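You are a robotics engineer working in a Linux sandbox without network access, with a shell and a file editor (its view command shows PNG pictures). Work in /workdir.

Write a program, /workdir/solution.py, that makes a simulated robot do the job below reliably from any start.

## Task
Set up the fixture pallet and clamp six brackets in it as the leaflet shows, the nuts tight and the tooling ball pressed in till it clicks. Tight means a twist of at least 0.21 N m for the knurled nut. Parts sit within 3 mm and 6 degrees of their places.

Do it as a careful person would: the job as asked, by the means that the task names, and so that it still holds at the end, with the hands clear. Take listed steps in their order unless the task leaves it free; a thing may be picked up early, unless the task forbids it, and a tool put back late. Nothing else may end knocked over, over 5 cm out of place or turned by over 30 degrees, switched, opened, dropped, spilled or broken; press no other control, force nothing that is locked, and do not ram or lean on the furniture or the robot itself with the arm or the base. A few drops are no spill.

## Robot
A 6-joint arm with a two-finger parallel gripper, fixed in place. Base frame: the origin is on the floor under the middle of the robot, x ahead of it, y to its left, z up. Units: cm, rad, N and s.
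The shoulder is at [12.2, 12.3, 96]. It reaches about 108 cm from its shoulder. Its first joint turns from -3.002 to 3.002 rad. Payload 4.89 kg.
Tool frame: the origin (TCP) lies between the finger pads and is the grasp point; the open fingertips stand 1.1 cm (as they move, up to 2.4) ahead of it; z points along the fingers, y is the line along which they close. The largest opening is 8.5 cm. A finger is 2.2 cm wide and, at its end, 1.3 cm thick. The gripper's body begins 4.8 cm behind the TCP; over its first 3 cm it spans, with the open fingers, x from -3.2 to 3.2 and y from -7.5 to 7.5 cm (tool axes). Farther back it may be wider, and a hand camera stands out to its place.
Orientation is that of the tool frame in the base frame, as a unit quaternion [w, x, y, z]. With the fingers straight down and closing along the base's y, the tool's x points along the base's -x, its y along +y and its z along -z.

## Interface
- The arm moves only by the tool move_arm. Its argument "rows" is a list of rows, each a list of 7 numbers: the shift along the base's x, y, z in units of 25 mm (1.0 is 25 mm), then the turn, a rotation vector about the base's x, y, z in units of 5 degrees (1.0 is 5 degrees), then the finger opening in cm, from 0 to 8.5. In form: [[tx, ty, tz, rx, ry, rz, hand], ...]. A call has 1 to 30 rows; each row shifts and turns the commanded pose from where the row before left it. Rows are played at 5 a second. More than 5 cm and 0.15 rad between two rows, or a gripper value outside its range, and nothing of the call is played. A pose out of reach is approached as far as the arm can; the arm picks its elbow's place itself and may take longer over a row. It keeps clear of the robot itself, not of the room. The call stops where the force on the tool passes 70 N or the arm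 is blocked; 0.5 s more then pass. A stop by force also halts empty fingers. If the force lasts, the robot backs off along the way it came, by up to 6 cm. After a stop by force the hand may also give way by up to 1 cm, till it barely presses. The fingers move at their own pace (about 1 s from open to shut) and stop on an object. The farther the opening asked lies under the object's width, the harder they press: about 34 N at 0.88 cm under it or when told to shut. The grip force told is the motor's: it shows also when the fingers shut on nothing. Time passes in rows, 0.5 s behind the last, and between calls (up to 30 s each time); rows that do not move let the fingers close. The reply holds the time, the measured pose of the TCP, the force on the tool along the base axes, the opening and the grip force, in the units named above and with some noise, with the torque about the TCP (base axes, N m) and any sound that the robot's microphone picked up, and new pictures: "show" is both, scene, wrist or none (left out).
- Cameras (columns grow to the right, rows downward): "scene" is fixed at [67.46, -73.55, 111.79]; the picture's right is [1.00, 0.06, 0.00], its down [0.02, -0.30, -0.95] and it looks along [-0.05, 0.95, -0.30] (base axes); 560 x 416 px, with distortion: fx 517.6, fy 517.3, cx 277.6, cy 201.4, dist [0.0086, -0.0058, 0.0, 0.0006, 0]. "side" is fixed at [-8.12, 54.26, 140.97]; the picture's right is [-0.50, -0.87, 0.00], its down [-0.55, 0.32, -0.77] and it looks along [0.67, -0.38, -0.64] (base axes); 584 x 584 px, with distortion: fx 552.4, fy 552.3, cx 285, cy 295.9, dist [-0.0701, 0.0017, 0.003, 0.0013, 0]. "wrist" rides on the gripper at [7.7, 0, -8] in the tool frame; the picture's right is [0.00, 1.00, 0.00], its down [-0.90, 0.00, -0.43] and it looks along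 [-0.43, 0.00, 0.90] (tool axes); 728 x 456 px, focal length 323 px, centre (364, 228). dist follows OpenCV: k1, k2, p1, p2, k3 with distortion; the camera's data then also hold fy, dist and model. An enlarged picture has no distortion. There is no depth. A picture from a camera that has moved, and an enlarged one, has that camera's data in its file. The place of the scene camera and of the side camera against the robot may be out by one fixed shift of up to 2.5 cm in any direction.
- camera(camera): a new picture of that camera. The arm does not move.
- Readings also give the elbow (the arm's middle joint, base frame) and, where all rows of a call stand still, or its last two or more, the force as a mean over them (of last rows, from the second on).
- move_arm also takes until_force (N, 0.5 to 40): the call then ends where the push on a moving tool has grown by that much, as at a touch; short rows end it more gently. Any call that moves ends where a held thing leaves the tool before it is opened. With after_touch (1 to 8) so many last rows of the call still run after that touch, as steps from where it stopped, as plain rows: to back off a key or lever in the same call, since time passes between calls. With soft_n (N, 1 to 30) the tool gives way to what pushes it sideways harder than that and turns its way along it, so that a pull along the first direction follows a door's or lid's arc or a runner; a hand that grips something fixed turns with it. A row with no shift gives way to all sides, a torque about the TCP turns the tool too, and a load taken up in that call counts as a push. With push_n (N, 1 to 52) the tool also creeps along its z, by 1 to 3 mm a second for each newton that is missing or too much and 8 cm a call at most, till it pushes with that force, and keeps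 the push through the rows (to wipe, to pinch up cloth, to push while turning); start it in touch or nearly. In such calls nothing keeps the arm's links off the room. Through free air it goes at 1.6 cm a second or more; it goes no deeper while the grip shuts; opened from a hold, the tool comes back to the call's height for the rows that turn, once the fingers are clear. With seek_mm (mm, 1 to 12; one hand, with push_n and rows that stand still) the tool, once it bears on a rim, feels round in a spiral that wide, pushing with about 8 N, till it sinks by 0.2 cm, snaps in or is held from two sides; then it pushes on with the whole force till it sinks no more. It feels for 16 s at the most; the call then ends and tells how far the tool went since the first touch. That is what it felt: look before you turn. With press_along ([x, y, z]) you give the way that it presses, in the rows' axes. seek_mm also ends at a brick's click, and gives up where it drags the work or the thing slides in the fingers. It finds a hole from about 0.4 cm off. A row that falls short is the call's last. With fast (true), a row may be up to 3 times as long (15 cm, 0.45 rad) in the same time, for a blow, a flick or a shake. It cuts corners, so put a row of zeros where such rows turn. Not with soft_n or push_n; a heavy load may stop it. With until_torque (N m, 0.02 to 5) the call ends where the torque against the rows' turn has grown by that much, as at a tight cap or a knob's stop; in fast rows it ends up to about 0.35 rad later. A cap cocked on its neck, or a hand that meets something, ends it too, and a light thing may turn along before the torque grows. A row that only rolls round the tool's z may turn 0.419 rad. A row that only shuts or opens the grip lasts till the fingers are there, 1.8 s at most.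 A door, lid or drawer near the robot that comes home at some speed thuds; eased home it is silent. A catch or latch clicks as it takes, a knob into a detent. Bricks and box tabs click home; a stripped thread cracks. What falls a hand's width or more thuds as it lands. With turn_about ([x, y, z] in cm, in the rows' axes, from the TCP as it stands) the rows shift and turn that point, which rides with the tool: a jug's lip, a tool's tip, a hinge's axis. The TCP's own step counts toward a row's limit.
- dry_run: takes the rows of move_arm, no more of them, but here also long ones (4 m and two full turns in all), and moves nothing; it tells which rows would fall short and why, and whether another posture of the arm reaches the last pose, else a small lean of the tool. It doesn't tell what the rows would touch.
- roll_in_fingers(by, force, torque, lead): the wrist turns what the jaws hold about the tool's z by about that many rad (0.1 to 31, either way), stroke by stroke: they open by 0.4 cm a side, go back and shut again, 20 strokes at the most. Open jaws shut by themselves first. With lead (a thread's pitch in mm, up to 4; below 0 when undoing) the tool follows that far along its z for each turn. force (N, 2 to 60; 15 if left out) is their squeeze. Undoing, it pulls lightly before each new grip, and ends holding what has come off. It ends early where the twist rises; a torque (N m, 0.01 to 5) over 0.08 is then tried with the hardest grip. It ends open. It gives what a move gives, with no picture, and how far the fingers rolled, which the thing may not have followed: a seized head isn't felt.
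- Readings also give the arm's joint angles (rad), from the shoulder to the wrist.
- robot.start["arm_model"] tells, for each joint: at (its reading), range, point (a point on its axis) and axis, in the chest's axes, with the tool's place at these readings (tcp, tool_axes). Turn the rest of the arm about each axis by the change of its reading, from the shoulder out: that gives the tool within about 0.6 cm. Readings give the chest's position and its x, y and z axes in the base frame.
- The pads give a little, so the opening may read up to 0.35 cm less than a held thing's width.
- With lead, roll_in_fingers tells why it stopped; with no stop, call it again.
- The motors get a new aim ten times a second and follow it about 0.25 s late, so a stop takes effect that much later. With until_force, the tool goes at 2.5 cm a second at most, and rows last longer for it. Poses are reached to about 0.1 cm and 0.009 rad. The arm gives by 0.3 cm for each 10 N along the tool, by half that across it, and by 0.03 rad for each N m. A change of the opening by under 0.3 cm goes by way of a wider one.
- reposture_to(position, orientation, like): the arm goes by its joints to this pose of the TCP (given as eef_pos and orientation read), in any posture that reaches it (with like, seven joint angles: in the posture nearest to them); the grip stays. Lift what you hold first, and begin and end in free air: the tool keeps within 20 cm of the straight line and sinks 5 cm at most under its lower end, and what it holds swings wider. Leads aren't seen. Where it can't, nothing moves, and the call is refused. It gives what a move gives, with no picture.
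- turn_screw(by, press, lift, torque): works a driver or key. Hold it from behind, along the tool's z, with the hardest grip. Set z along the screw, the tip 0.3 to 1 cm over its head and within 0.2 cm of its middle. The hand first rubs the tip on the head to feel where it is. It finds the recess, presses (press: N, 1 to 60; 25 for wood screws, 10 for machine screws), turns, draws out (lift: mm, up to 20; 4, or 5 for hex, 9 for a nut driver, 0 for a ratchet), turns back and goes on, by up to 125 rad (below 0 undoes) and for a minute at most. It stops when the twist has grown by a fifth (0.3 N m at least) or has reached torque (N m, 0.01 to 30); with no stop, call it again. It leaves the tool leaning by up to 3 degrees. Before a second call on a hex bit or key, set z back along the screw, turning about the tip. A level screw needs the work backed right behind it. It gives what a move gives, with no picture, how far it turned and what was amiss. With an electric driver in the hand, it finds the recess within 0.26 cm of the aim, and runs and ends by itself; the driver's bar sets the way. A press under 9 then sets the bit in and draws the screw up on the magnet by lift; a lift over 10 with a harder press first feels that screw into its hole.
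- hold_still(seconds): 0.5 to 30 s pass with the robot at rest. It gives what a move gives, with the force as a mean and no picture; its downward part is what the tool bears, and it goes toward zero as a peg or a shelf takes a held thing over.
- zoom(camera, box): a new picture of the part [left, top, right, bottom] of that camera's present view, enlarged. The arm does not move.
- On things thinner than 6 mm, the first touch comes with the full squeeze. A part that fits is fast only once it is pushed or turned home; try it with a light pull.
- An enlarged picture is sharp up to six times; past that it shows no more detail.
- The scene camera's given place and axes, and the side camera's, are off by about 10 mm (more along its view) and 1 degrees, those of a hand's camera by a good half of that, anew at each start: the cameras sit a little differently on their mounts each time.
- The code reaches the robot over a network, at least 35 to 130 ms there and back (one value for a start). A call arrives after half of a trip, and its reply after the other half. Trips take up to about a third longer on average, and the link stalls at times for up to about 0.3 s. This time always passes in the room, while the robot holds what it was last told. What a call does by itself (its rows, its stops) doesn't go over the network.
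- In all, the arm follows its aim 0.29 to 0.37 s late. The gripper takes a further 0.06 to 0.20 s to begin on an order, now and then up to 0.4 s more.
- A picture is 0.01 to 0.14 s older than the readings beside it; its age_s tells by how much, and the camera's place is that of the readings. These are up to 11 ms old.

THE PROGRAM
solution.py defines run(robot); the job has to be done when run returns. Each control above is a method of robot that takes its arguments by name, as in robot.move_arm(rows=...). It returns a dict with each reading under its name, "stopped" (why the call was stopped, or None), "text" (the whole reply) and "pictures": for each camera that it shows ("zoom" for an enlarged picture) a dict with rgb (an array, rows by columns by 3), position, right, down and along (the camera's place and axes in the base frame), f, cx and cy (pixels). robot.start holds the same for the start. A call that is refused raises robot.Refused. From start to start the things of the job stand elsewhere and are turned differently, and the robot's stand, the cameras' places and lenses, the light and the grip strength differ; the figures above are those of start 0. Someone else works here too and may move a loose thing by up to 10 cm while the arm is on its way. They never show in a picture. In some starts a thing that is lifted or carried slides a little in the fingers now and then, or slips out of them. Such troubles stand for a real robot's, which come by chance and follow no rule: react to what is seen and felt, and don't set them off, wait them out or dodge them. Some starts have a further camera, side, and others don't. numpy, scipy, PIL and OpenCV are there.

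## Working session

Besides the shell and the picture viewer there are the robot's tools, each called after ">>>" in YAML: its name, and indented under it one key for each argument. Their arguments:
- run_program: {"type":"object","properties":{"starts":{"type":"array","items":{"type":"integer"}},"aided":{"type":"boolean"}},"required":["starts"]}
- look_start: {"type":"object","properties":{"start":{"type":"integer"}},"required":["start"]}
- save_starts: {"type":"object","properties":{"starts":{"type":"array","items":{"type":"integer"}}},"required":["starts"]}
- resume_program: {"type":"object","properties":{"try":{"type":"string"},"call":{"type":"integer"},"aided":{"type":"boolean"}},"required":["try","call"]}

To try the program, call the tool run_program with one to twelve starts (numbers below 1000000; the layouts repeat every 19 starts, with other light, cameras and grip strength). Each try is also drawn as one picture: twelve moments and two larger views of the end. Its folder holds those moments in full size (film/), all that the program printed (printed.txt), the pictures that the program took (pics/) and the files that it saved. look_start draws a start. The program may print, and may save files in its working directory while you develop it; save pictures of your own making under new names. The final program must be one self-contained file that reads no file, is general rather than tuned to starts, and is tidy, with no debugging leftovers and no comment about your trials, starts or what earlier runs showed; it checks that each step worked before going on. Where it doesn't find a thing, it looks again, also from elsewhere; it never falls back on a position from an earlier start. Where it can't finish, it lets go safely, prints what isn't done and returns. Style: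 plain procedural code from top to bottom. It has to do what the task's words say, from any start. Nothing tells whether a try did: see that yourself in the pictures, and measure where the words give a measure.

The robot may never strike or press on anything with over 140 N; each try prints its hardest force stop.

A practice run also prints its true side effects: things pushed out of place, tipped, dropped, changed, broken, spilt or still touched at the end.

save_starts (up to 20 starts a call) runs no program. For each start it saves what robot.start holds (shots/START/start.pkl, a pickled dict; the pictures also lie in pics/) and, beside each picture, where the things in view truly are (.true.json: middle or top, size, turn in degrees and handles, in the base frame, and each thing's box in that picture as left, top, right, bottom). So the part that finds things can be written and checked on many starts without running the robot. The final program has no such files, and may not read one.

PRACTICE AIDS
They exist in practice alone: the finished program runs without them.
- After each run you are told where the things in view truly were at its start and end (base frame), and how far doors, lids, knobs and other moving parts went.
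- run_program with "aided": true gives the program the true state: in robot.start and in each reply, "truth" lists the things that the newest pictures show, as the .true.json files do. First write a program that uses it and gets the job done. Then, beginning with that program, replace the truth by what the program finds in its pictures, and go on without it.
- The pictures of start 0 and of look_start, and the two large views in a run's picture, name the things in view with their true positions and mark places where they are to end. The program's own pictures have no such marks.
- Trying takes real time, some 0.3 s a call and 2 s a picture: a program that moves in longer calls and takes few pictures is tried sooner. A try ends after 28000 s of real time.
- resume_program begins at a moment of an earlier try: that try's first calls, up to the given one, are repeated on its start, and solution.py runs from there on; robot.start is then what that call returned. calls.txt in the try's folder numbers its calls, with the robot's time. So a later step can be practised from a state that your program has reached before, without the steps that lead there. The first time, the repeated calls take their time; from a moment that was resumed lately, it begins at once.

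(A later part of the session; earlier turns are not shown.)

View /workdir/runs/002_start0/pics/001_zoom.png

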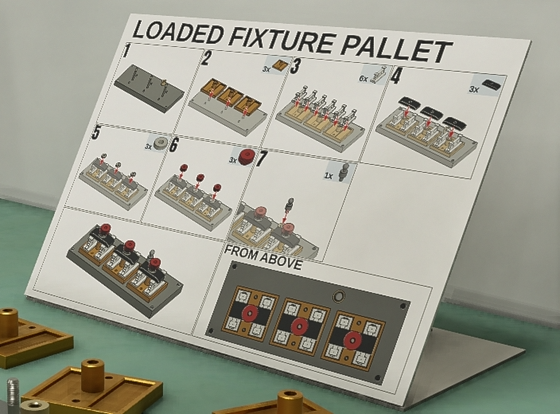

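View /workdir/runs/002_start0/pics/002_wrist.png

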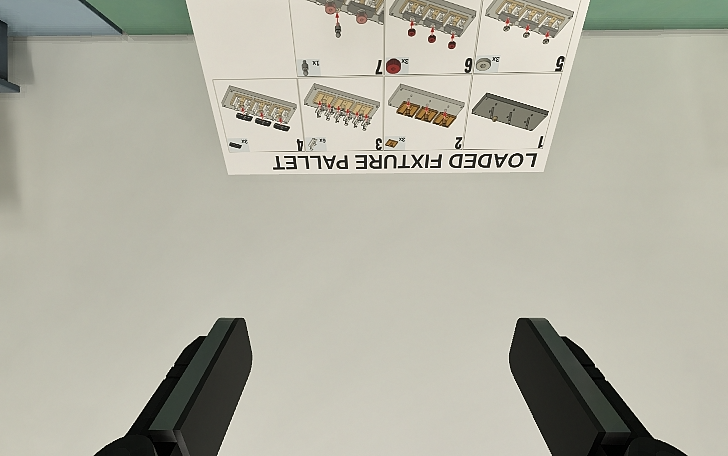

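```bash
cd /workdir; cat > lib_explore.py <<'EOF'
import numpy as np, pickle, cv2
from scipy.spatial.transform import Rotation as Ro
def pose(r):
    q=r['orientation']; return np.array(r['eef_pos'],float), Ro.from_quat([q[1],q[2],q[3],q[0]])
def down(yaw,tilt=0):
    return Ro.from_euler('z',yaw,degrees=True)*Ro.from_euler('y',180-tilt,degrees=True)
def go(robot,r,p,R,hand,show='none'):
    p0,R0=pose(r)
    d=np.array(p)-p0; w=(R*R0.inv()).as_rotvec()
    n=int(max(1,np.ceil(np.linalg.norm(d)/4),np.ceil(np.linalg.norm(w)/0.14)))
    rows=[list(d/n/2.5)+list(np.degrees(w)/n/5)+[hand]]*n+[[0]*6+[hand]]*2
    while rows:
        k=rows[:30]; rows=rows[30:]
        r=robot.move_arm(rows=k,show=show if not rows else 'none')
    return r
def aim(robot,r,target,dist,yaw,tilt,show='wrist',hand=8.5):
    R=down(yaw,tilt); al=R.apply([-0.431,0,0.902])
    cam=np.array(target)-dist*al
    return go(robot,r,cam-R.apply([7.7,0,-8]),R,hand,show)
def proj(c,P):
    d=np.array(P,float)-c['position']
    return np.array([c['cx']+c['f']*(d@c['right'])/(d@c['along']),c['cy']+c['f']*(d@c['down'])/(d@c['along'])])
def zoom_at(robot,c,P,half):
    u,v=proj(c,P); d=(np.array(P)-c['position'])@c['along']; h=half*c['f']/d
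    box=[int(max(0,u-h*1.6)),int(max(0,v-h)),int(min(728,u+h*1.6)),int(min(456,v+h))]
    return robot.zoom(camera='wrist',box=box)['pictures']['zoom']
EOF
cat lib_explore.py > solution.py; cat >> solution.py <<'EOF'
def run(robot):
    r=robot.start
    r=aim(robot,r,[78,37,88],30,45,30)
    for j in range(3):
        for i in range(3):
            robot.zoom(camera='wrist',box=[154+i*140,80+j*100,154+i*140+170,80+j*100+106])
    r=aim(robot,r,[58,10,76],40,45,-25)
    r=aim(robot,r,[38,36,76],40,45,-25)
    r=aim(robot,r,[80,-3,76],40,45,-25)
    r=aim(robot,r,[58,10,76],50,45,-25)
EOF
```

```text
(no output)
```

>>> run_program:
  starts: [0]

```text
start 0: the program ran to its end; ended at 16 s after 14 calls; force stops 0; side effects: none; picture: runs/003_start0/film.png
truly, at the start (base frame, cm): twin nest middle [58.6, 34.2, 75.7], turned 135.0 degrees; pallet bracket middle [29.7, 47.9, 75.8], turned 128.0 degrees; pallet bracket middle [33.3, 27.7, 76.2], turned 109.0 degrees; strap clamp middle [68.6, -12.5, 74.6], turned 57.0 degrees; thick washer middle [76.0, -0.3, 76.0], turned -45.0 degrees; twin nest middle [66.2, 21.0, 75.7], turned -26.0 degrees; pallet bracket middle [44.6, 31.9, 76.2], turned 158.0 degrees; pallet bracket middle [23.9, 40.2, 75.8], turned 111.0 degrees; strap clamp middle [86.5, -13.9, 74.6], turned -73.0 degrees; thick washer middle [79.6, -3.9, 76.0], turned -45.0 degrees; twin nest middle [80.3, 14.6, 75.7], turned 117.0 degrees; pallet bracket middle [48.2, 53.9, 75.8], turned 47.0 degrees; pallet bracket middle [50.1, 44.7, 75.8], turned 128.0 degrees; strap clamp middle [75.8, -18.5, 74.6], turned -165.0 degrees; thick washer middle [83.1, -7.4, 76.0], turned -45.0 degrees; knurled nut middle [59.4, -7.9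, 74.9], turned 163.0 degrees
truly, at the end (base frame, cm): twin nest middle [58.6, 34.2, 75.7], turned 135.0 degrees; pallet bracket middle [29.7, 47.9, 75.8], turned 128.0 degrees; pallet bracket middle [33.3, 27.7, 76.2], turned 109.0 degrees; strap clamp middle [68.6, -12.5, 74.6], turned 57.0 degrees; thick washer middle [76.0, -0.3, 76.0], turned -45.0 degrees; twin nest middle [66.2, 21.0, 75.7], turned -26.0 degrees; pallet bracket middle [44.6, 31.9, 76.2], turned 158.0 degrees; pallet bracket middle [23.9, 40.2, 75.8], turned 111.0 degrees; strap clamp middle [86.5, -13.9, 74.6], turned -73.0 degrees; thick washer middle [79.6, -3.9, 76.0], turned -45.0 degrees; twin nest middle [80.3, 14.6, 75.7], turned 117.0 degrees; pallet bracket middle [48.2, 53.9, 75.8], turned 47.0 degrees; pallet bracket middle [50.1, 44.7, 75.8], turned 128.0 degrees; strap clamp middle [75.8, -18.5, 74.6], turned -165.0 degrees; thick washer middle [83.1, -7.4, 76.0], turned -45.0 degrees; knurled nut middle [59.4, -7.9, 74.9], turned 163.0 degrees
```

```bash
cd /workdir; cat > mont.py <<'EOF'
import sys,cv2,numpy as np
def mont(files,out,cols,rot=False,scale=1.0,label=True):
    ims=[]
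    for f in files:
        im=cv2.imread(f) if isinstance(f,str) else f
        if rot: im=np.ascontiguousarray(im[::-1,::-1])
        if scale!=1: im=cv2.resize(im,None,fx=scale,fy=scale,interpolation=cv2.INTER_AREA if scale<1 else cv2.INTER_CUBIC)
        if label and isinstance(f,str): cv2.putText(im,f.split('/')[-1][:-4],(3,14),0,0.5,(255,0,255),1)
        ims.append(im)
    H=max(i.shape[0] for i in ims); W=max(i.shape[1] for i in ims)
    rows=-(-len(ims)//cols)
    o=np.zeros((H*rows,W*cols,3),np.uint8)
    for k,im in enumerate(ims): o[k//cols*H:k//cols*H+im.shape[0],k%cols*W:k%cols*W+im.shape[1]]=im
    cv2.imwrite(out,o)
if __name__=='__main__':
    a=sys.argv[1:]
    mont(a[4:],a[0],int(a[1]),a[2]=='r',float(a[3]))
EOF
ls runs/003_start0/pics | grep png; cd runs/003_start0/pics; python3 /workdir/mont.py /workdir/tmp/a.png 2 r 1 010_zoom.png 009_zoom.png 008_zoom.png 007_zoom.png 006_zoom.png 005_zoom.png 004_zoom.png 003_zoom.png
```

```text
000_scene.png
000_side.png
000_wrist.png
001_wrist.png
002_zoom.png
003_zoom.png
004_zoom.png
005_zoom.png
006_zoom.png
007_zoom.png
008_zoom.png
009_zoom.png
010_zoom.png
011_wrist.png
013_wrist.png
014_wrist.png
016_wrist.png
```

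View /workdir/tmp/a.png

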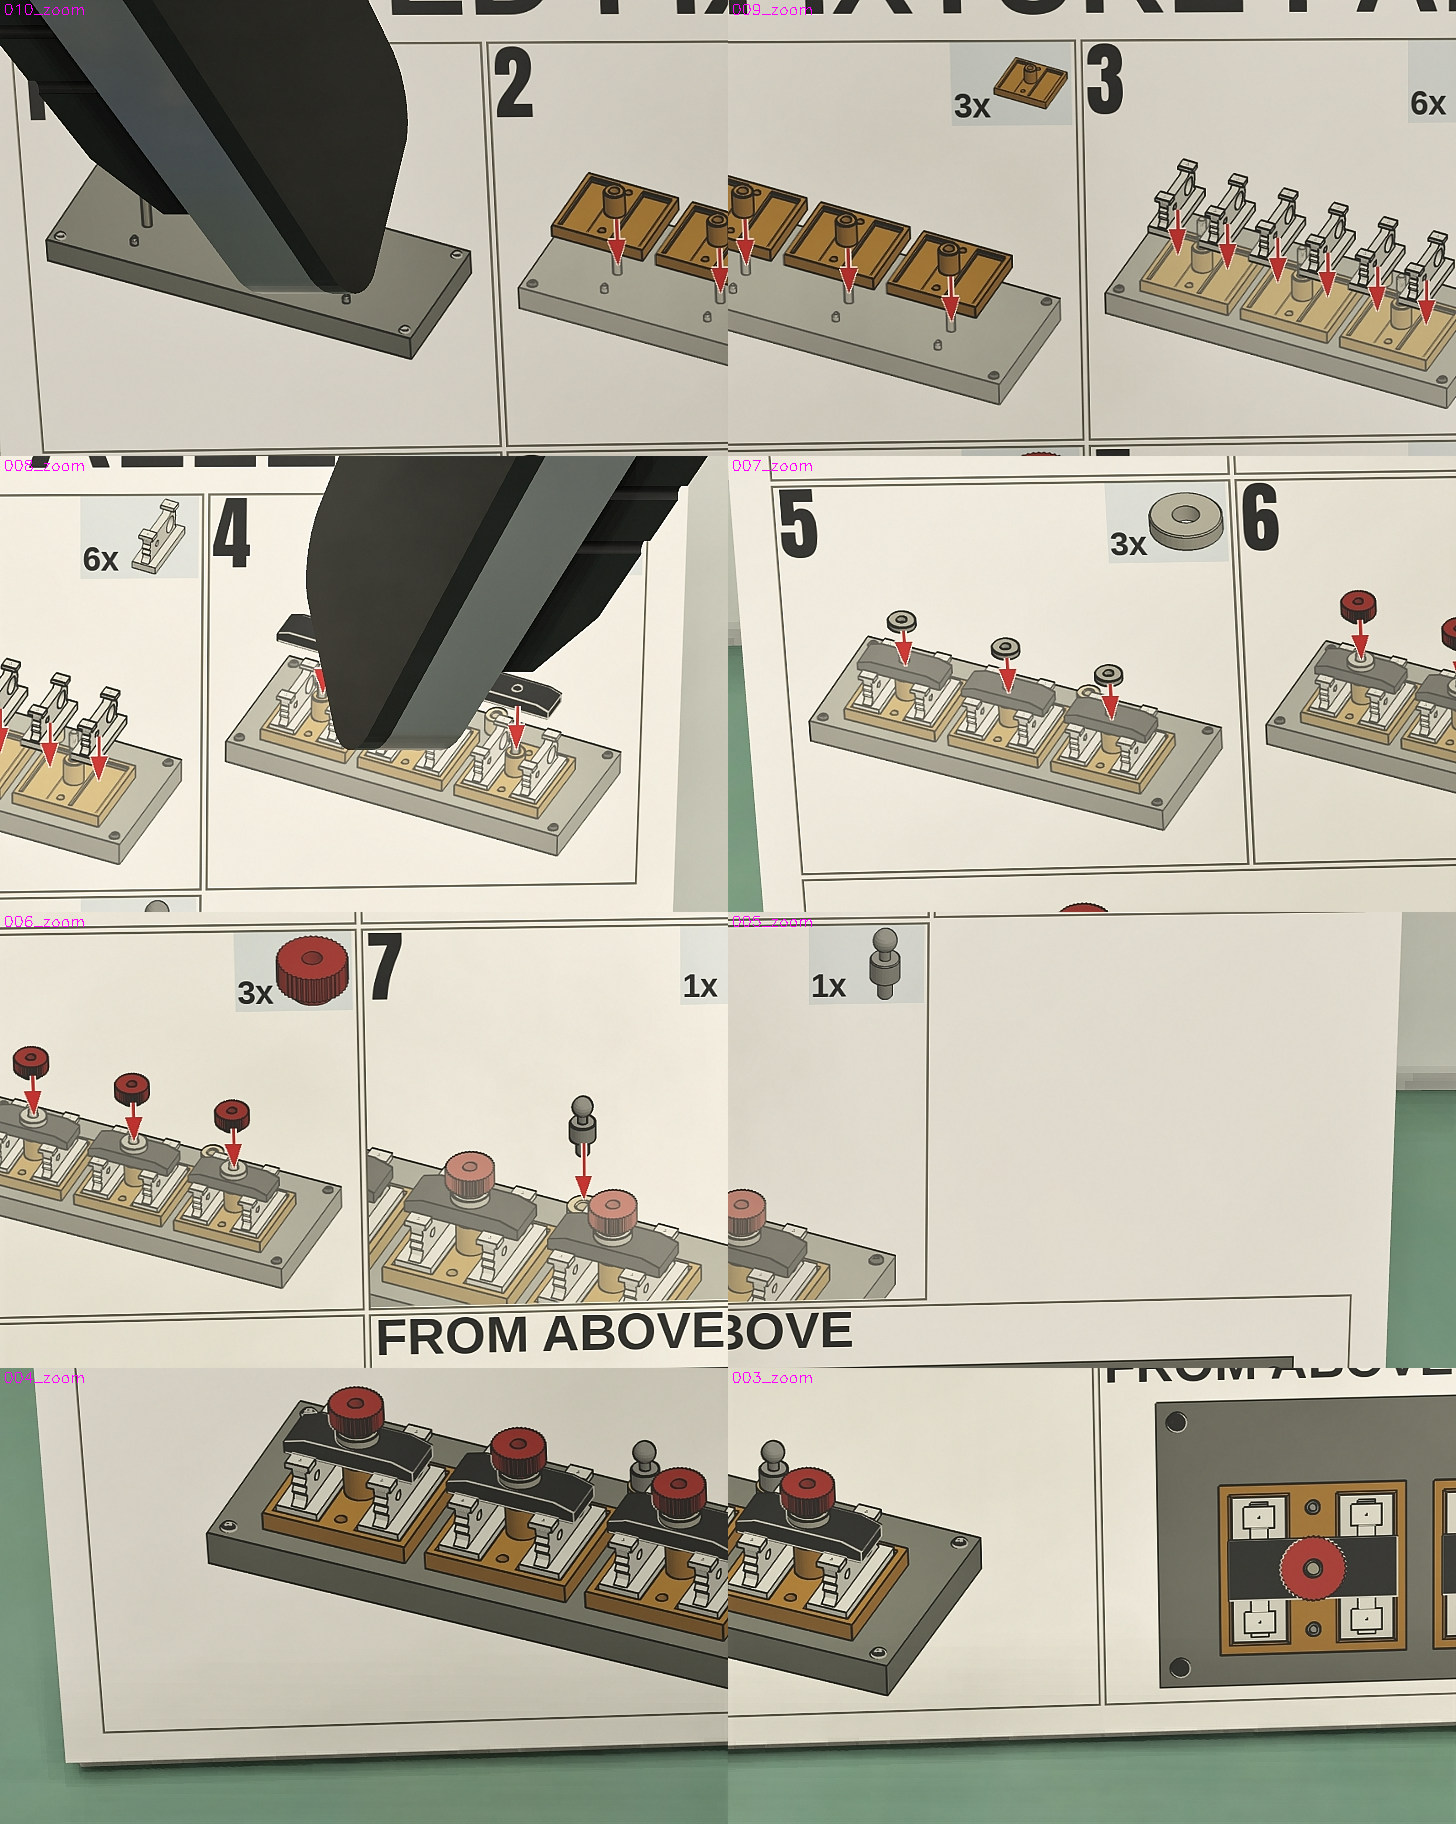

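```bash
cd /workdir/runs/003_start0/pics; python3 /workdir/mont.py /workdir/tmp/a.png 2 r 1 011_wrist.png 013_wrist.png 014_wrist.png 016_wrist.png; cat 011_wrist.json; cat ../calls.txt
```

```text
{"position": [57.73, 9.72, 116.01], "right": [-0.7063, 0.7079, 0.0017], "down": [0.7079, 0.7062, 0.0118], "along": [0.0072, 0.0097, -0.9999], "f": 322.8, "cx": 364.0, "cy": 228.0, "age_s": 0.04}1 3.2 s move_arm
2 3.2 s zoom
3 3.3 s zoom
4 3.4 s zoom
5 3.5 s zoom
6 3.5 s zoom
7 3.6 s zoom
8 3.7 s zoom
9 3.8 s zoom
10 3.8 s zoom
11 6.4 s move_arm
12 9.3 s move_arm
13 13.4 s move_arm
14 16.0 s move_arm
```

View /workdir/tmp/a.png

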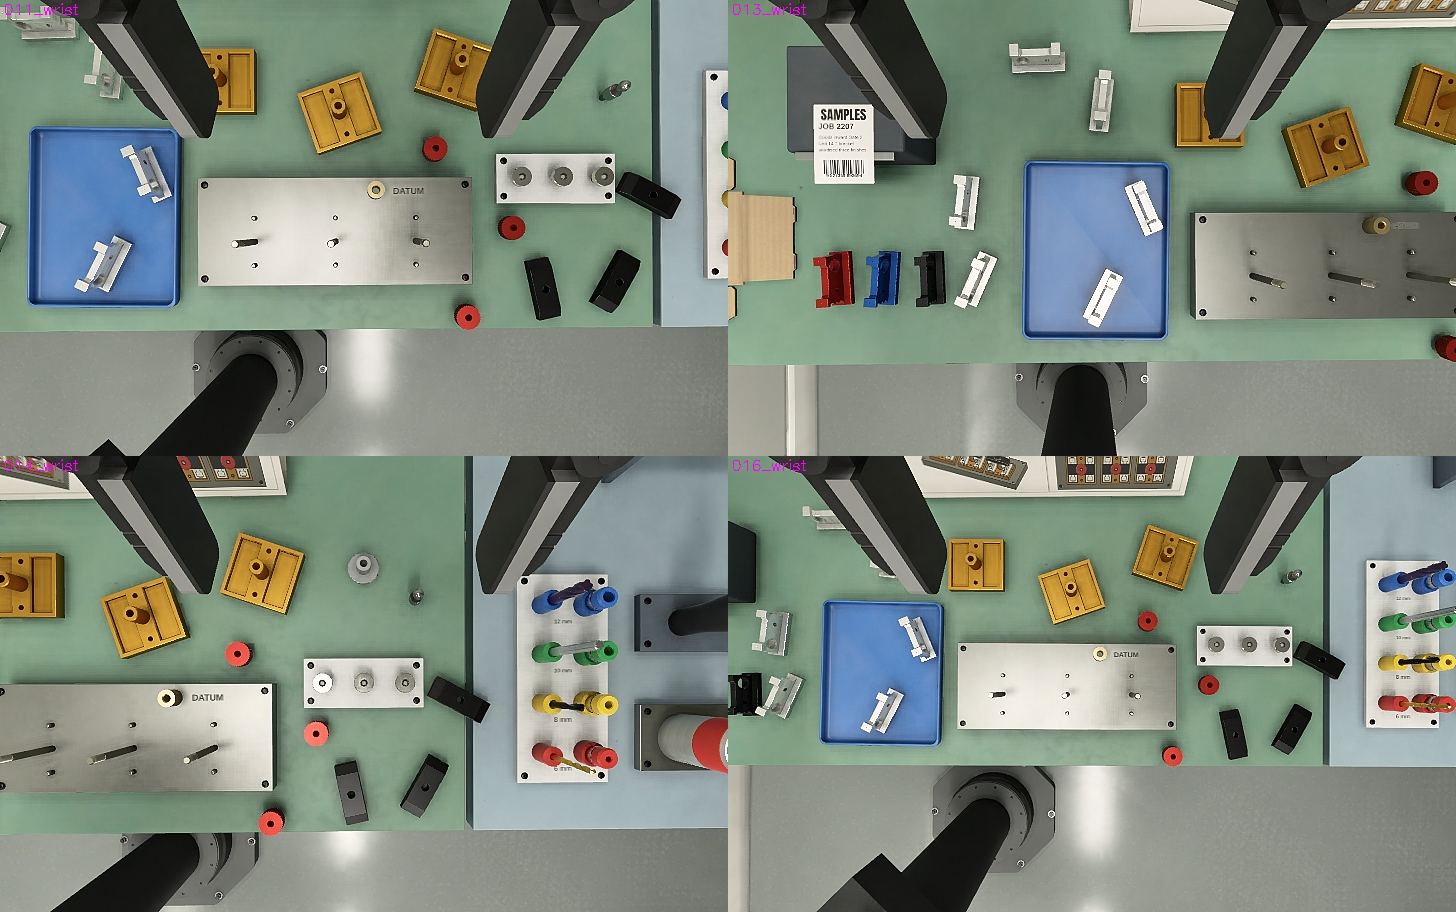

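```bash
cd /workdir; cat > ana.py <<'EOF'
import json,cv2,numpy as np
def load(f):
    f=f[:-4] if f.endswith('.png') else f
    c=json.load(open(f+'.json'))
    for k in ('position','right','down','along'): c[k]=np.array(c[k],float)
    c['rgb']=np.ascontiguousarray(cv2.imread(f+'.png')[...,::-1]); return c
def ray(c,u,v): return c['along']+c['right']*(u-c['cx'])/c['f']+c['down']*(v-c['cy'])/c['f']
def back(c,u,v,z):
    d=ray(c,u,v); return c['position']+d*(z-c['position'][2])/d[2]
def proj(c,P):
    d=np.array(P,float)-c['position']; w=d@c['along']
    return np.stack([c['cx']+c['f']*(d@c['right'])/w,c['cy']+c['f']*(d@c['down'])/w],-1)
def plane(c,O,ex,ey,w,h,res):
    """resample picture on the plane through O; x to the right, y up"""
    xs=(np.arange(int(w*res))+.5)/res-w/2; ys=h/2-(np.arange(int(h*res))+.5)/res
    P=np.array(O)+xs[None,:,None]*np.array(ex)+ys[:,None,None]*np.array(ey)
    uv=proj(c,P).astype(np.float32)
    return cv2.remap(c['rgb'],uv[...,0]-.5,uv[...,1]-.5,cv2.INTER_CUBIC)
def grid(im,w,h,res,step=0.5):
    im=np.ascontiguousarray(im[...,::-1]); o=im.copy()
    for x in np.arange(-int(w/2/step),int(w/2/step)+1)*step:
        u=int(round((x+w/2)*res)); cv2.line(o,(u,0),(u,im.shape[0]),(255,0,255) if abs(x-round(x))<1e-6 else (255,255,0),1)
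        if abs(x-round(x))<1e-6: cv2.putText(im,'%d'%round(x),(u+2,12),0,.4,(0,0,255),1)
    for y in np.arange(-int(h/2/step),int(h/2/step)+1)*step:
        v=int(round((h/2-y)*res)); cv2.line(o,(0,v),(im.shape[1],v),(255,0,255) if abs(y-round(y))<1e-6 else (255,255,0),1)
        if abs(y-round(y))<1e-6: cv2.putText(im,'%d'%round(y),(2,v-2),0,.4,(0,0,255),1)
    return cv2.addWeighted(im,.75,o,.25,0)
def tri(obs):
    A=np.zeros((3,3));b=np.zeros(3)
    for c,u,v in obs:
        d=ray(c,u,v);d/=np.linalg.norm(d);M=np.eye(3)-np.outer(d,d);A+=M;b+=M@c['position']
    return np.linalg.solve(A,b)
EOF
python3 -c "
from ana import *
a=load('runs/003_start0/pics/011_wrist'); b=load('runs/003_start0/pics/014_wrist')
def R(u,v): return 728-u,456-v
print('ball',tri([(a,*R(625,88)),(b,*R(418,137))]))
print('holder',back(b,*R(363,112),74.5))
print('bush',tri([(a,*R(376,190)),(b,*R(166,241))]))
for p in [(204,184),(466,183),(466,279),(204,278)]: print(back(a,*R(*p),76))
print('pin',tri([(a,*R(416,217)),(b,*R(213,268))]))
print('stud',tri([(a,*R(426,243)),(b,*R(187,303))]))
"
cat lib_explore.py > solution.py; cat >> solution.py <<'EOF'
def look(robot,r,P,dist,yaw,tilt,half):
    R=down(yaw,tilt); al=R.apply([-0.431,0,0.902])
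    cam=np.array(P)-dist*al
    r=go(robot,r,cam-R.apply([7.7,0,-8]),R,8.5)
    h=half*323/dist
    robot.zoom(camera='wrist',box=[int(364-h*1.6),int(228-h),int(364+h*1.6),int(228+h)])
    return r
def run(robot):
    r=robot.start
    r=look(robot,r,[66.2,21,75.7],24,64,-25,5)
    r=look(robot,r,[66.2,21,75.7],24,64,20,5)
    r=look(robot,r,[29.7,47.9,75.8],22,38,-25,4)
    r=look(robot,r,[29.7,47.9,75.8],22,38,30,3)
    r=look(robot,r,[29.7,47.9,75.8],22,128,30,3)
    r=look(robot,r,[58,12,78],30,45,-25,7)
    r=look(robot,r,[63,7,78],24,45,30,5)
    r=look(robot,r,[68.6,-12.5,74.6],22,-33,-25,3)
    r=look(robot,r,[68.6,-12.5,74.6],22,-33,30,3)
    r=look(robot,r,[59.4,-7.9,74.9],22,0,-25,2)
    r=look(robot,r,[59.4,-7.9,74.9],22,0,30,2)
    r=look(robot,r,[79.6,-3.9,76],22,45,-25,5)
    r=look(robot,r,[79.6,-3.9,76],22,45,30,3)
    r=look(robot,r,[90,-1,76],22,45,-25,5)
    r=look(robot,r,[90,-1,76],22,45,30,4)
EOF
```

```text
ball [91.20594254  0.19753543 78.48275777]
holder [89.84832816  8.00302069 74.5       ]
bush [62.09956068 12.2552525  79.01652049]
[47.84653097 28.04491723 76.        ]
[70.91182141  5.09173785 76.        ]
[62.46178965 -3.27575496 76.        ]
[39.64001946 19.76135141 76.        ]
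pin [63.268006    6.63072647 77.77427017]
stud [61.29538682  4.55212258 83.53344551]
```

>>> run_program:
  starts: [0]

```text
start 0: the program ran to its end; ended at 44 s after 30 calls; force stops 0; side effects: none; picture: runs/004_start0/film.png
truly, at the start (base frame, cm): twin nest middle [58.6, 34.2, 75.7], turned 135.0 degrees; pallet bracket middle [29.7, 47.9, 75.8], turned 128.0 degrees; pallet bracket middle [33.3, 27.7, 76.2], turned 109.0 degrees; strap clamp middle [68.6, -12.5, 74.6], turned 57.0 degrees; thick washer middle [76.0, -0.3, 76.0], turned -45.0 degrees; twin nest middle [66.2, 21.0, 75.7], turned -26.0 degrees; pallet bracket middle [44.6, 31.9, 76.2], turned 158.0 degrees; pallet bracket middle [23.9, 40.2, 75.8], turned 111.0 degrees; strap clamp middle [86.5, -13.9, 74.6], turned -73.0 degrees; thick washer middle [79.6, -3.9, 76.0], turned -45.0 degrees; twin nest middle [80.3, 14.6, 75.7], turned 117.0 degrees; pallet bracket middle [48.2, 53.9, 75.8], turned 47.0 degrees; pallet bracket middle [50.1, 44.7, 75.8], turned 128.0 degrees; strap clamp middle [75.8, -18.5, 74.6], turned -165.0 degrees; thick washer middle [83.1, -7.4, 76.0], turned -45.0 degrees; knurled nut middle [59.4, -7.9, 74.9], turned 163.0 degrees
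truly, at the end (base frame, cm): twin nest middle [58.6, 34.2, 75.7], turned 135.0 degrees; pallet bracket middle [29.7, 47.9, 75.8], turned 128.0 degrees; pallet bracket middle [33.3, 27.7, 76.2], turned 109.0 degrees; strap clamp middle [68.6, -12.5, 74.6], turned 57.0 degrees; thick washer middle [76.0, -0.3, 76.0], turned -45.0 degrees; twin nest middle [66.2, 21.0, 75.7], turned -26.0 degrees; pallet bracket middle [44.6, 31.9, 76.2], turned 158.0 degrees; pallet bracket middle [23.9, 40.2, 75.8], turned 111.0 degrees; strap clamp middle [86.5, -13.9, 74.6], turned -73.0 degrees; thick washer middle [79.6, -3.9, 76.0], turned -45.0 degrees; twin nest middle [80.3, 14.6, 75.7], turned 117.0 degrees; pallet bracket middle [48.2, 53.9, 75.8], turned 47.0 degrees; pallet bracket middle [50.1, 44.7, 75.8], turned 128.0 degrees; strap clamp middle [75.8, -18.5, 74.6], turned -165.0 degrees; thick washer middle [83.1, -7.4, 76.0], turned -45.0 degrees; knurled nut middle [59.4, -7.9, 74.9], turned 163.0 degrees
```

```bash
cd /workdir/runs/004_start0/pics; f=($(ls *zoom.png)); echo ${f[@]}; python3 /workdir/mont.py /workdir/tmp/a.png 2 r 1 ${f[@]:0:8};  python3 /workdir/mont.py /workdir/tmp/b.png 2 r 1 ${f[@]:8:8}
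```

```text
002_zoom.png 005_zoom.png 007_zoom.png 010_zoom.png 012_zoom.png 015_zoom.png 017_zoom.png 020_zoom.png 022_zoom.png 025_zoom.png 027_zoom.png 030_zoom.png 032_zoom.png 035_zoom.png 037_zoom.png
```

View /workdir/tmp/a.png

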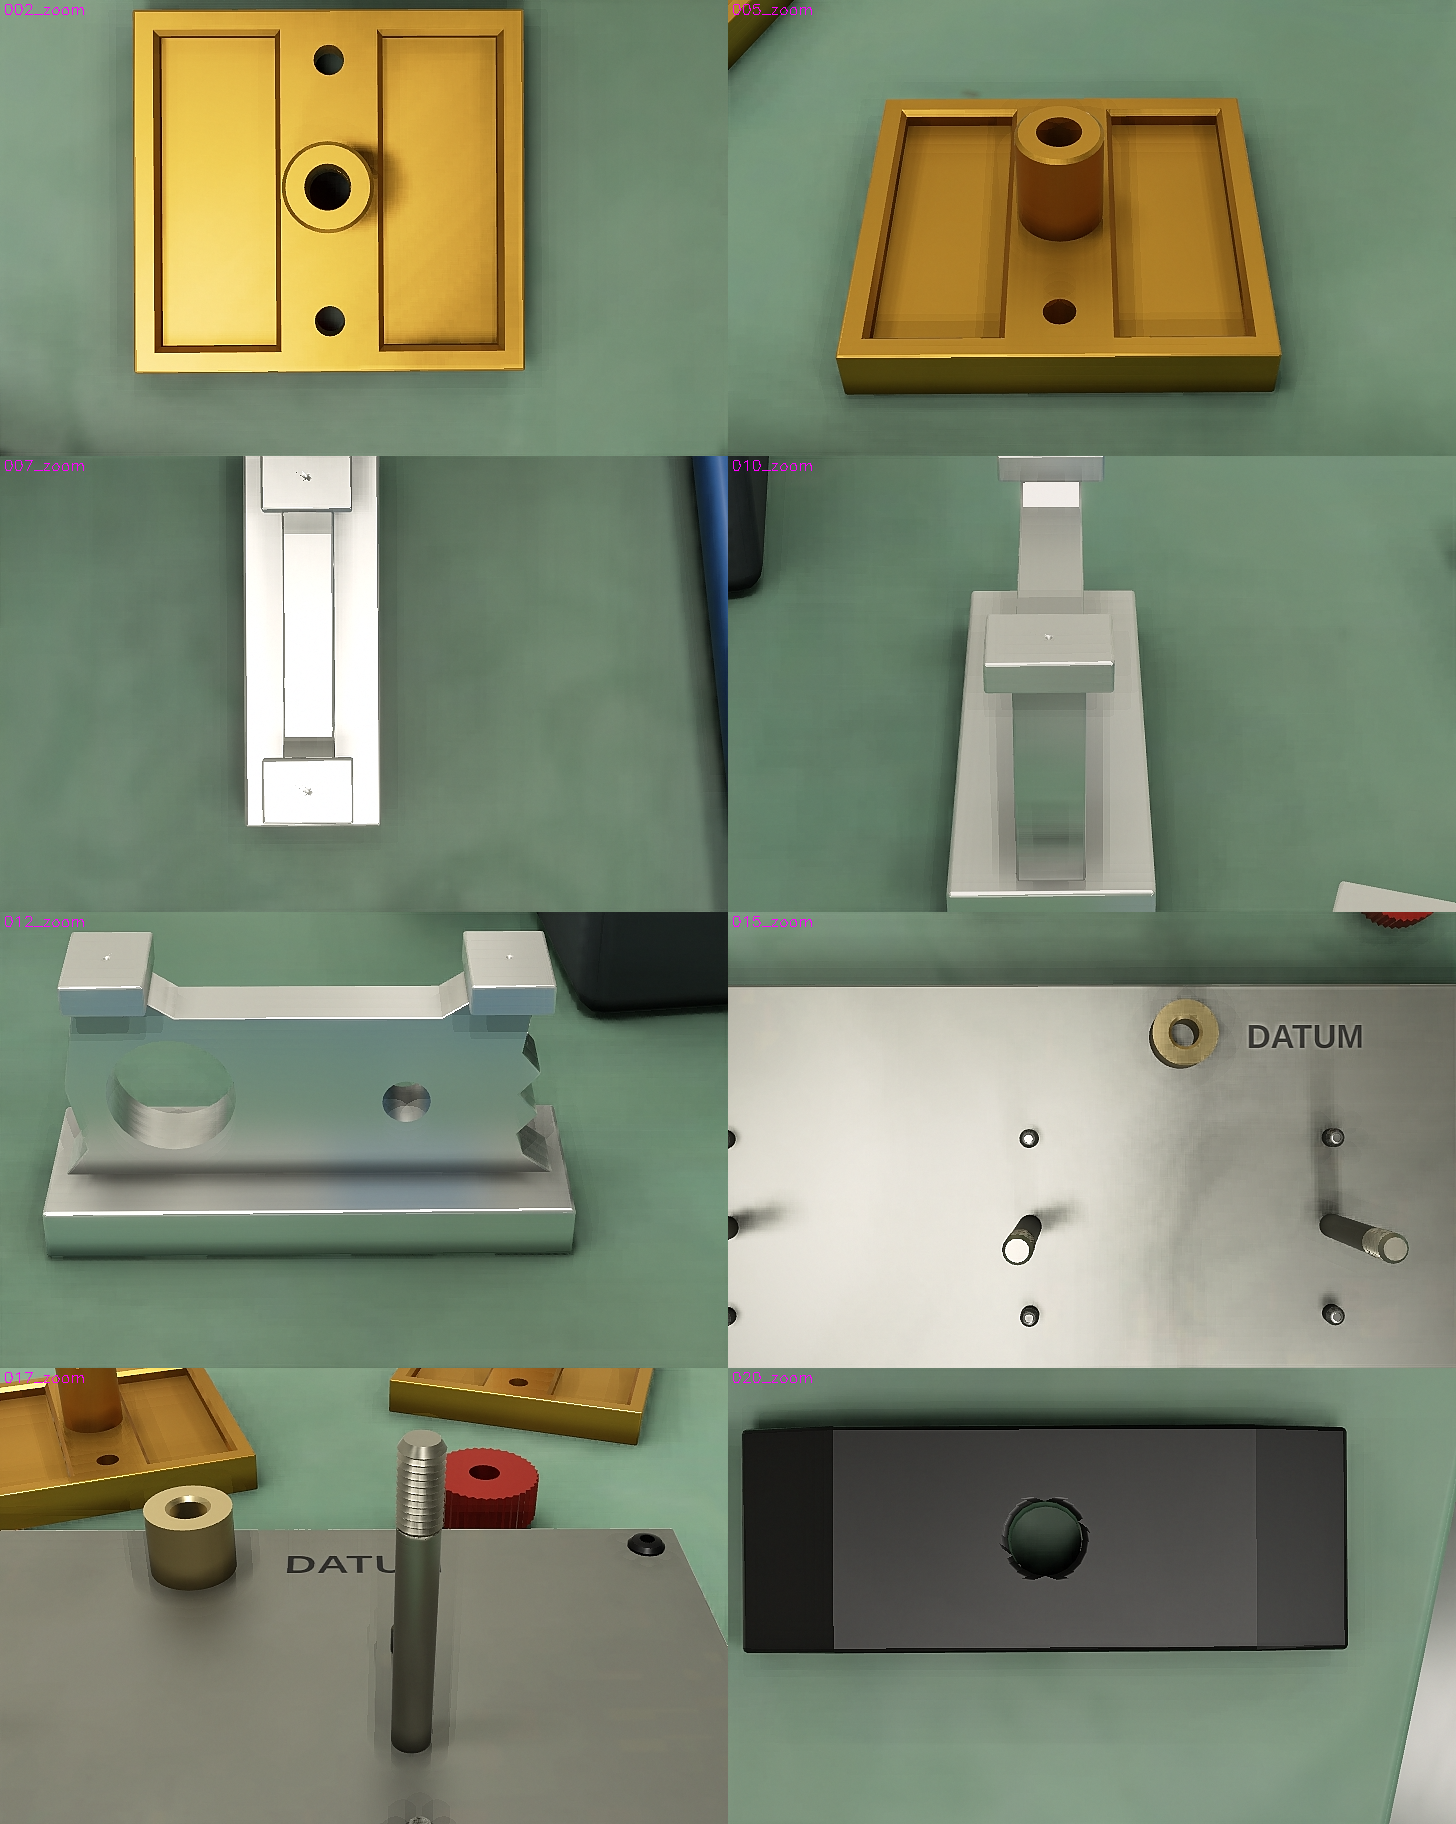

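View /workdir/tmp/b.png

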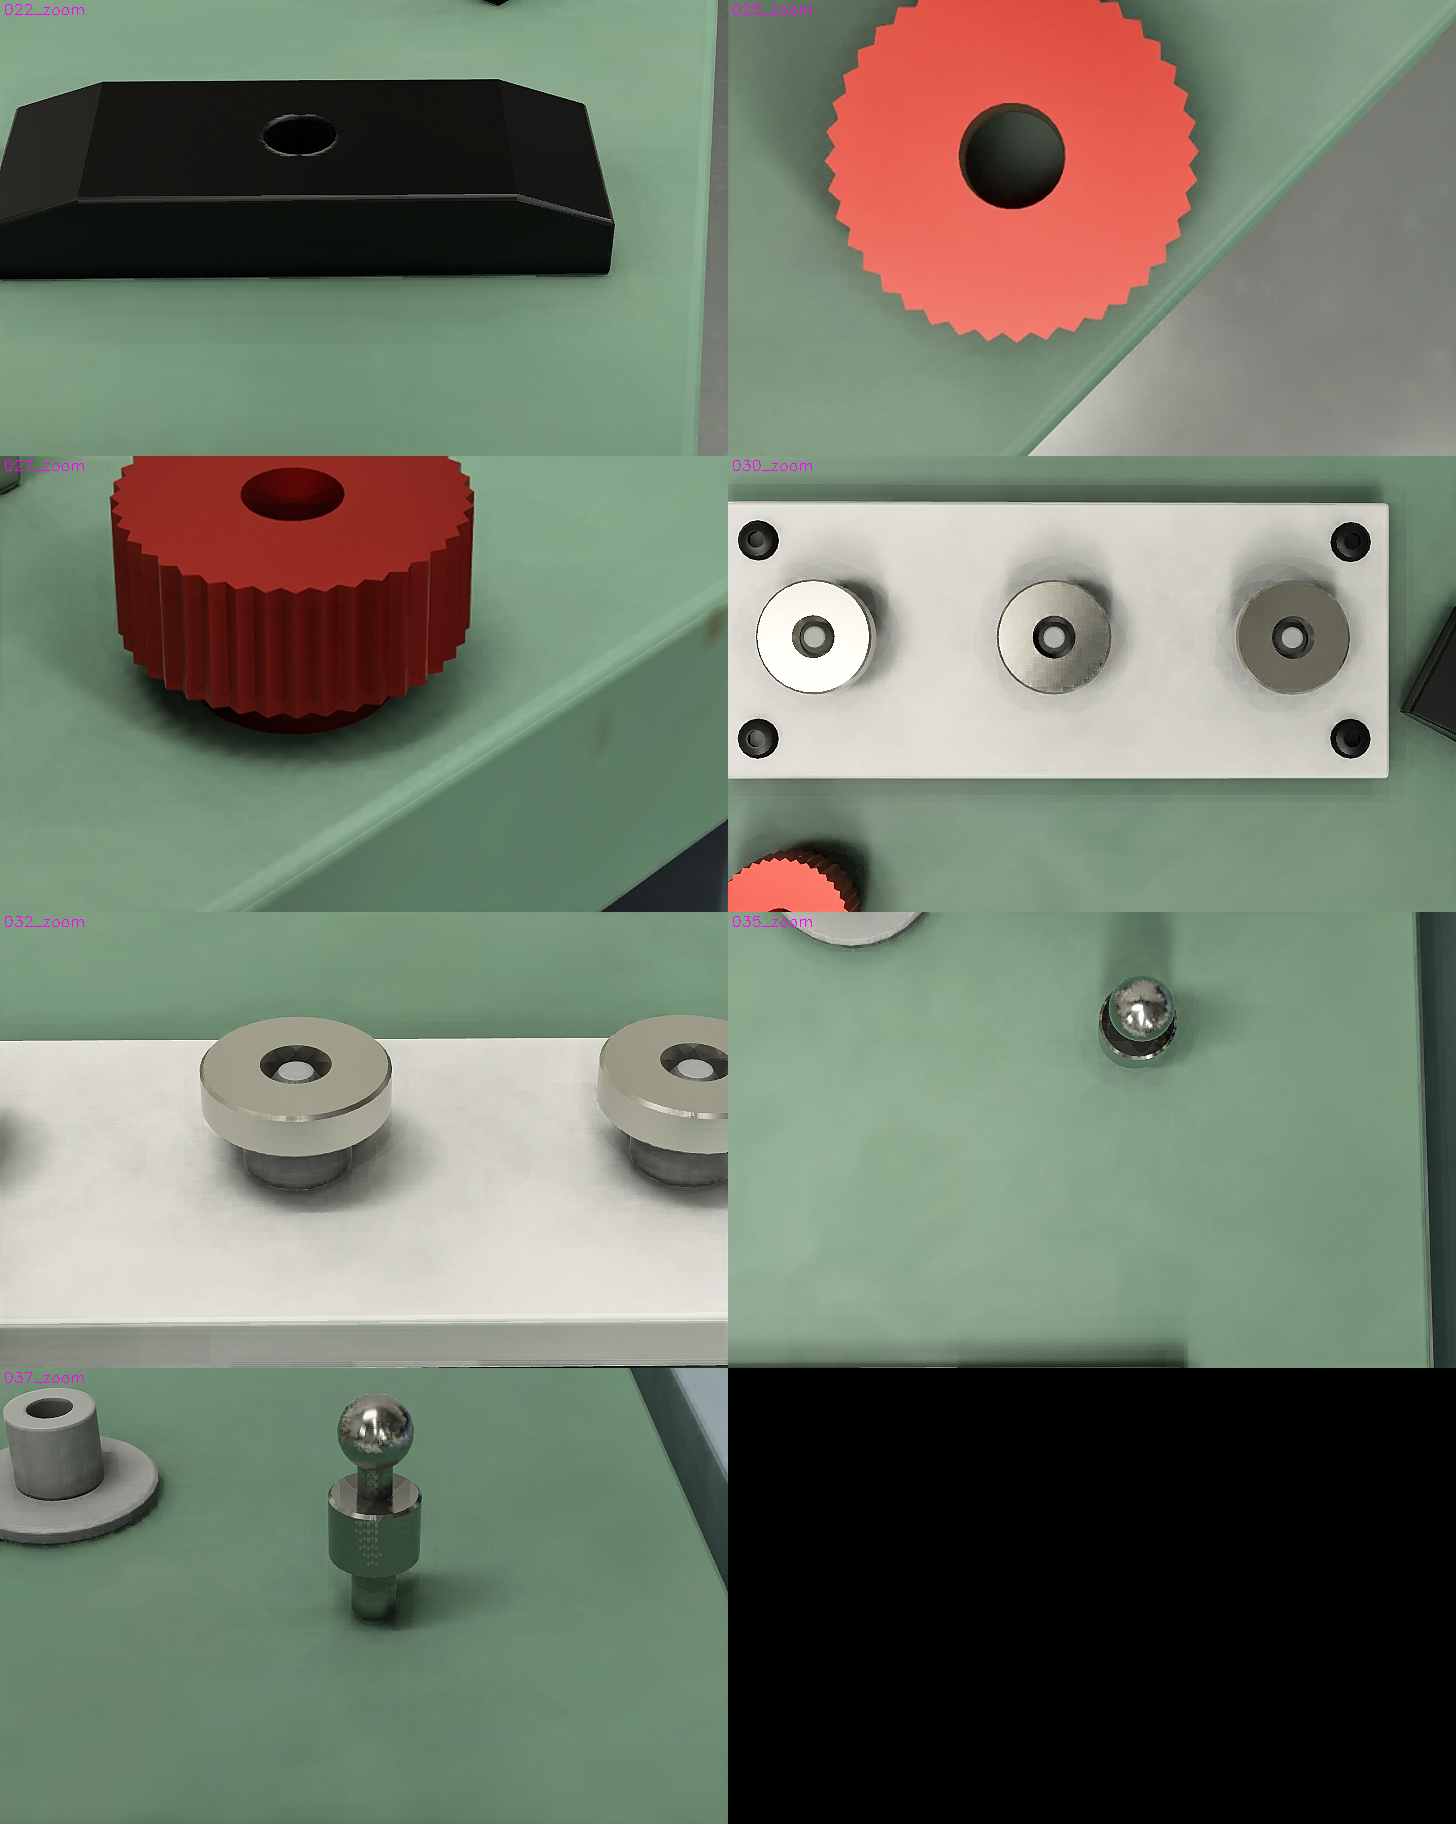

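```bash
cd /workdir
python3 -c "
import json,numpy as np,cv2
import itertools
im=np.full((700,1500,3),255,np.uint8)
col={'twin nest':(0,160,255),'pallet bracket':(150,150,150),'strap clamp':(0,0,0),'thick washer':(255,0,0),'knurled nut':(0,0,255)}
for i in range(19):
    T=json.load(open(f'shots/{i}/pics/000_scene.true.json'))['things']
    W=[t for t in T if t['name']=='thick washer']
    c=np.mean([w['centre'] for w in W],0); a=np.radians(W[0]['yaw'])
    R=np.array([[np.cos(a),np.sin(a)],[-np.sin(a),np.cos(a)]])
    print(i,len(T),len(W),c.round(1),W[0]['yaw'],'robot at',(R@(-c[:2])).round(1),[(t['name'],t['tilt'],t['foot_top_z']) for t in T if t['tilt'] or t['foot_top_z'][0] not in (74.0,75.7,74.4)], set((t['name'][:4],tuple(t['size'])) for t in T) if i<3 else '')
    for t in T:
        p=R@(np.array(t['centre'][:2])-c[:2])
        b=cv2.boxPoints(((1100+p[0]*12,400-p[1]*12),(t['size'][0]*12,t['size'][1]*12),-(t['yaw']-W[0]['yaw'])))
        cv2.polylines(im,[b.astype(np.int32)],True,col.get(t['name'],(0,255,0)),1)
for x in range(-90,31,10): cv2.putText(im,str(x),(1100+x*12,690),0,.4,0)
for y in range(-20,31,10): cv2.putText(im,str(y),(0,400-y*12),0,.4,0)
cv2.imwrite('tmp/a.png',im)
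"
```

```text
0 16 3 [79.6 -3.9 76. ] -45.0 robot at [-59.  -53.5] [] {('thic', (2.4, 2.3, 0.6)), ('twin', (8.4, 7.8, 3.4)), ('stra', (7.6, 2.8, 1.2)), ('knur', (3.0, 3.0, 1.8)), ('pall', (2.4, 6.6, 3.6))}
1 16 3 [83.1  6.7 76. ] -45.0 robot at [-54.  -63.5] [] {('thic', (2.4, 2.3, 0.6)), ('twin', (8.4, 7.8, 3.4)), ('stra', (7.6, 2.8, 1.2)), ('knur', (3.0, 3.0, 1.8)), ('pall', (2.4, 6.6, 3.6))}
2 16 3 [83.1 20.9 76. ] -45.0 robot at [-44.  -73.5] [] {('thic', (2.4, 2.3, 0.6)), ('twin', (8.4, 7.8, 3.4)), ('stra', (7.6, 2.8, 1.2)), ('knur', (3.0, 3.0, 1.8)), ('pall', (2.4, 6.6, 3.6))}
3 16 3 [83.1 13.8 76. ] -45.0 robot at [-49.  -68.5] [] 
4 16 3 [83.1 20.9 76. ] -45.0 robot at [-44.  -73.5] [] 
5 16 3 [79.5 24.4 76. ] -45.0 robot at [-39.  -73.5] [] 
6 16 3 [76.  20.9 76. ] -45.0 robot at [-39.  -68.5] [] 
7 16 3 [76.  13.8 76. ] -45.0 robot at [-44.  -63.5] [] 
8 16 3 [72.5 10.3 76. ] -45.0 robot at [-44.  -58.5] [] 
9 16 3 [83.  13.8 76. ] -45.0 robot at [-49.  -68.5] [] 
10 16 3 [83.1  6.7 76. ] -45.0 robot at [-54.  -63.5] [] 
11 16 3 [76.   6.7 76. ] -45.0 robot at [-49.  -58.5] [] 
12 16 3 [68.9 13.8 76. ] -45.0 robot at [-39.  -58.5] [] 
13 16 3 [86.6  3.2 76. ] -45.0 robot at [-59.  -63.5] [] 
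14 16 3 [73.   2.8 75.7] -45.0 robot at [-49.6 -53.6] [('thick washer', 0, [74.8, 75.4])] 
15 16 3 [86.6 17.3 76. ] -45.0 robot at [-49.  -73.5] [] 
16 16 3 [76.   6.7 76. ] -45.0 robot at [-49.  -58.5] [] 
17 16 3 [79.5 17.3 76. ] -45.0 robot at [-44.  -68.5] [] 
18 16 3 [76.  -0.3 76. ] -45.0 robot at [-54.  -53.5] [] 
```

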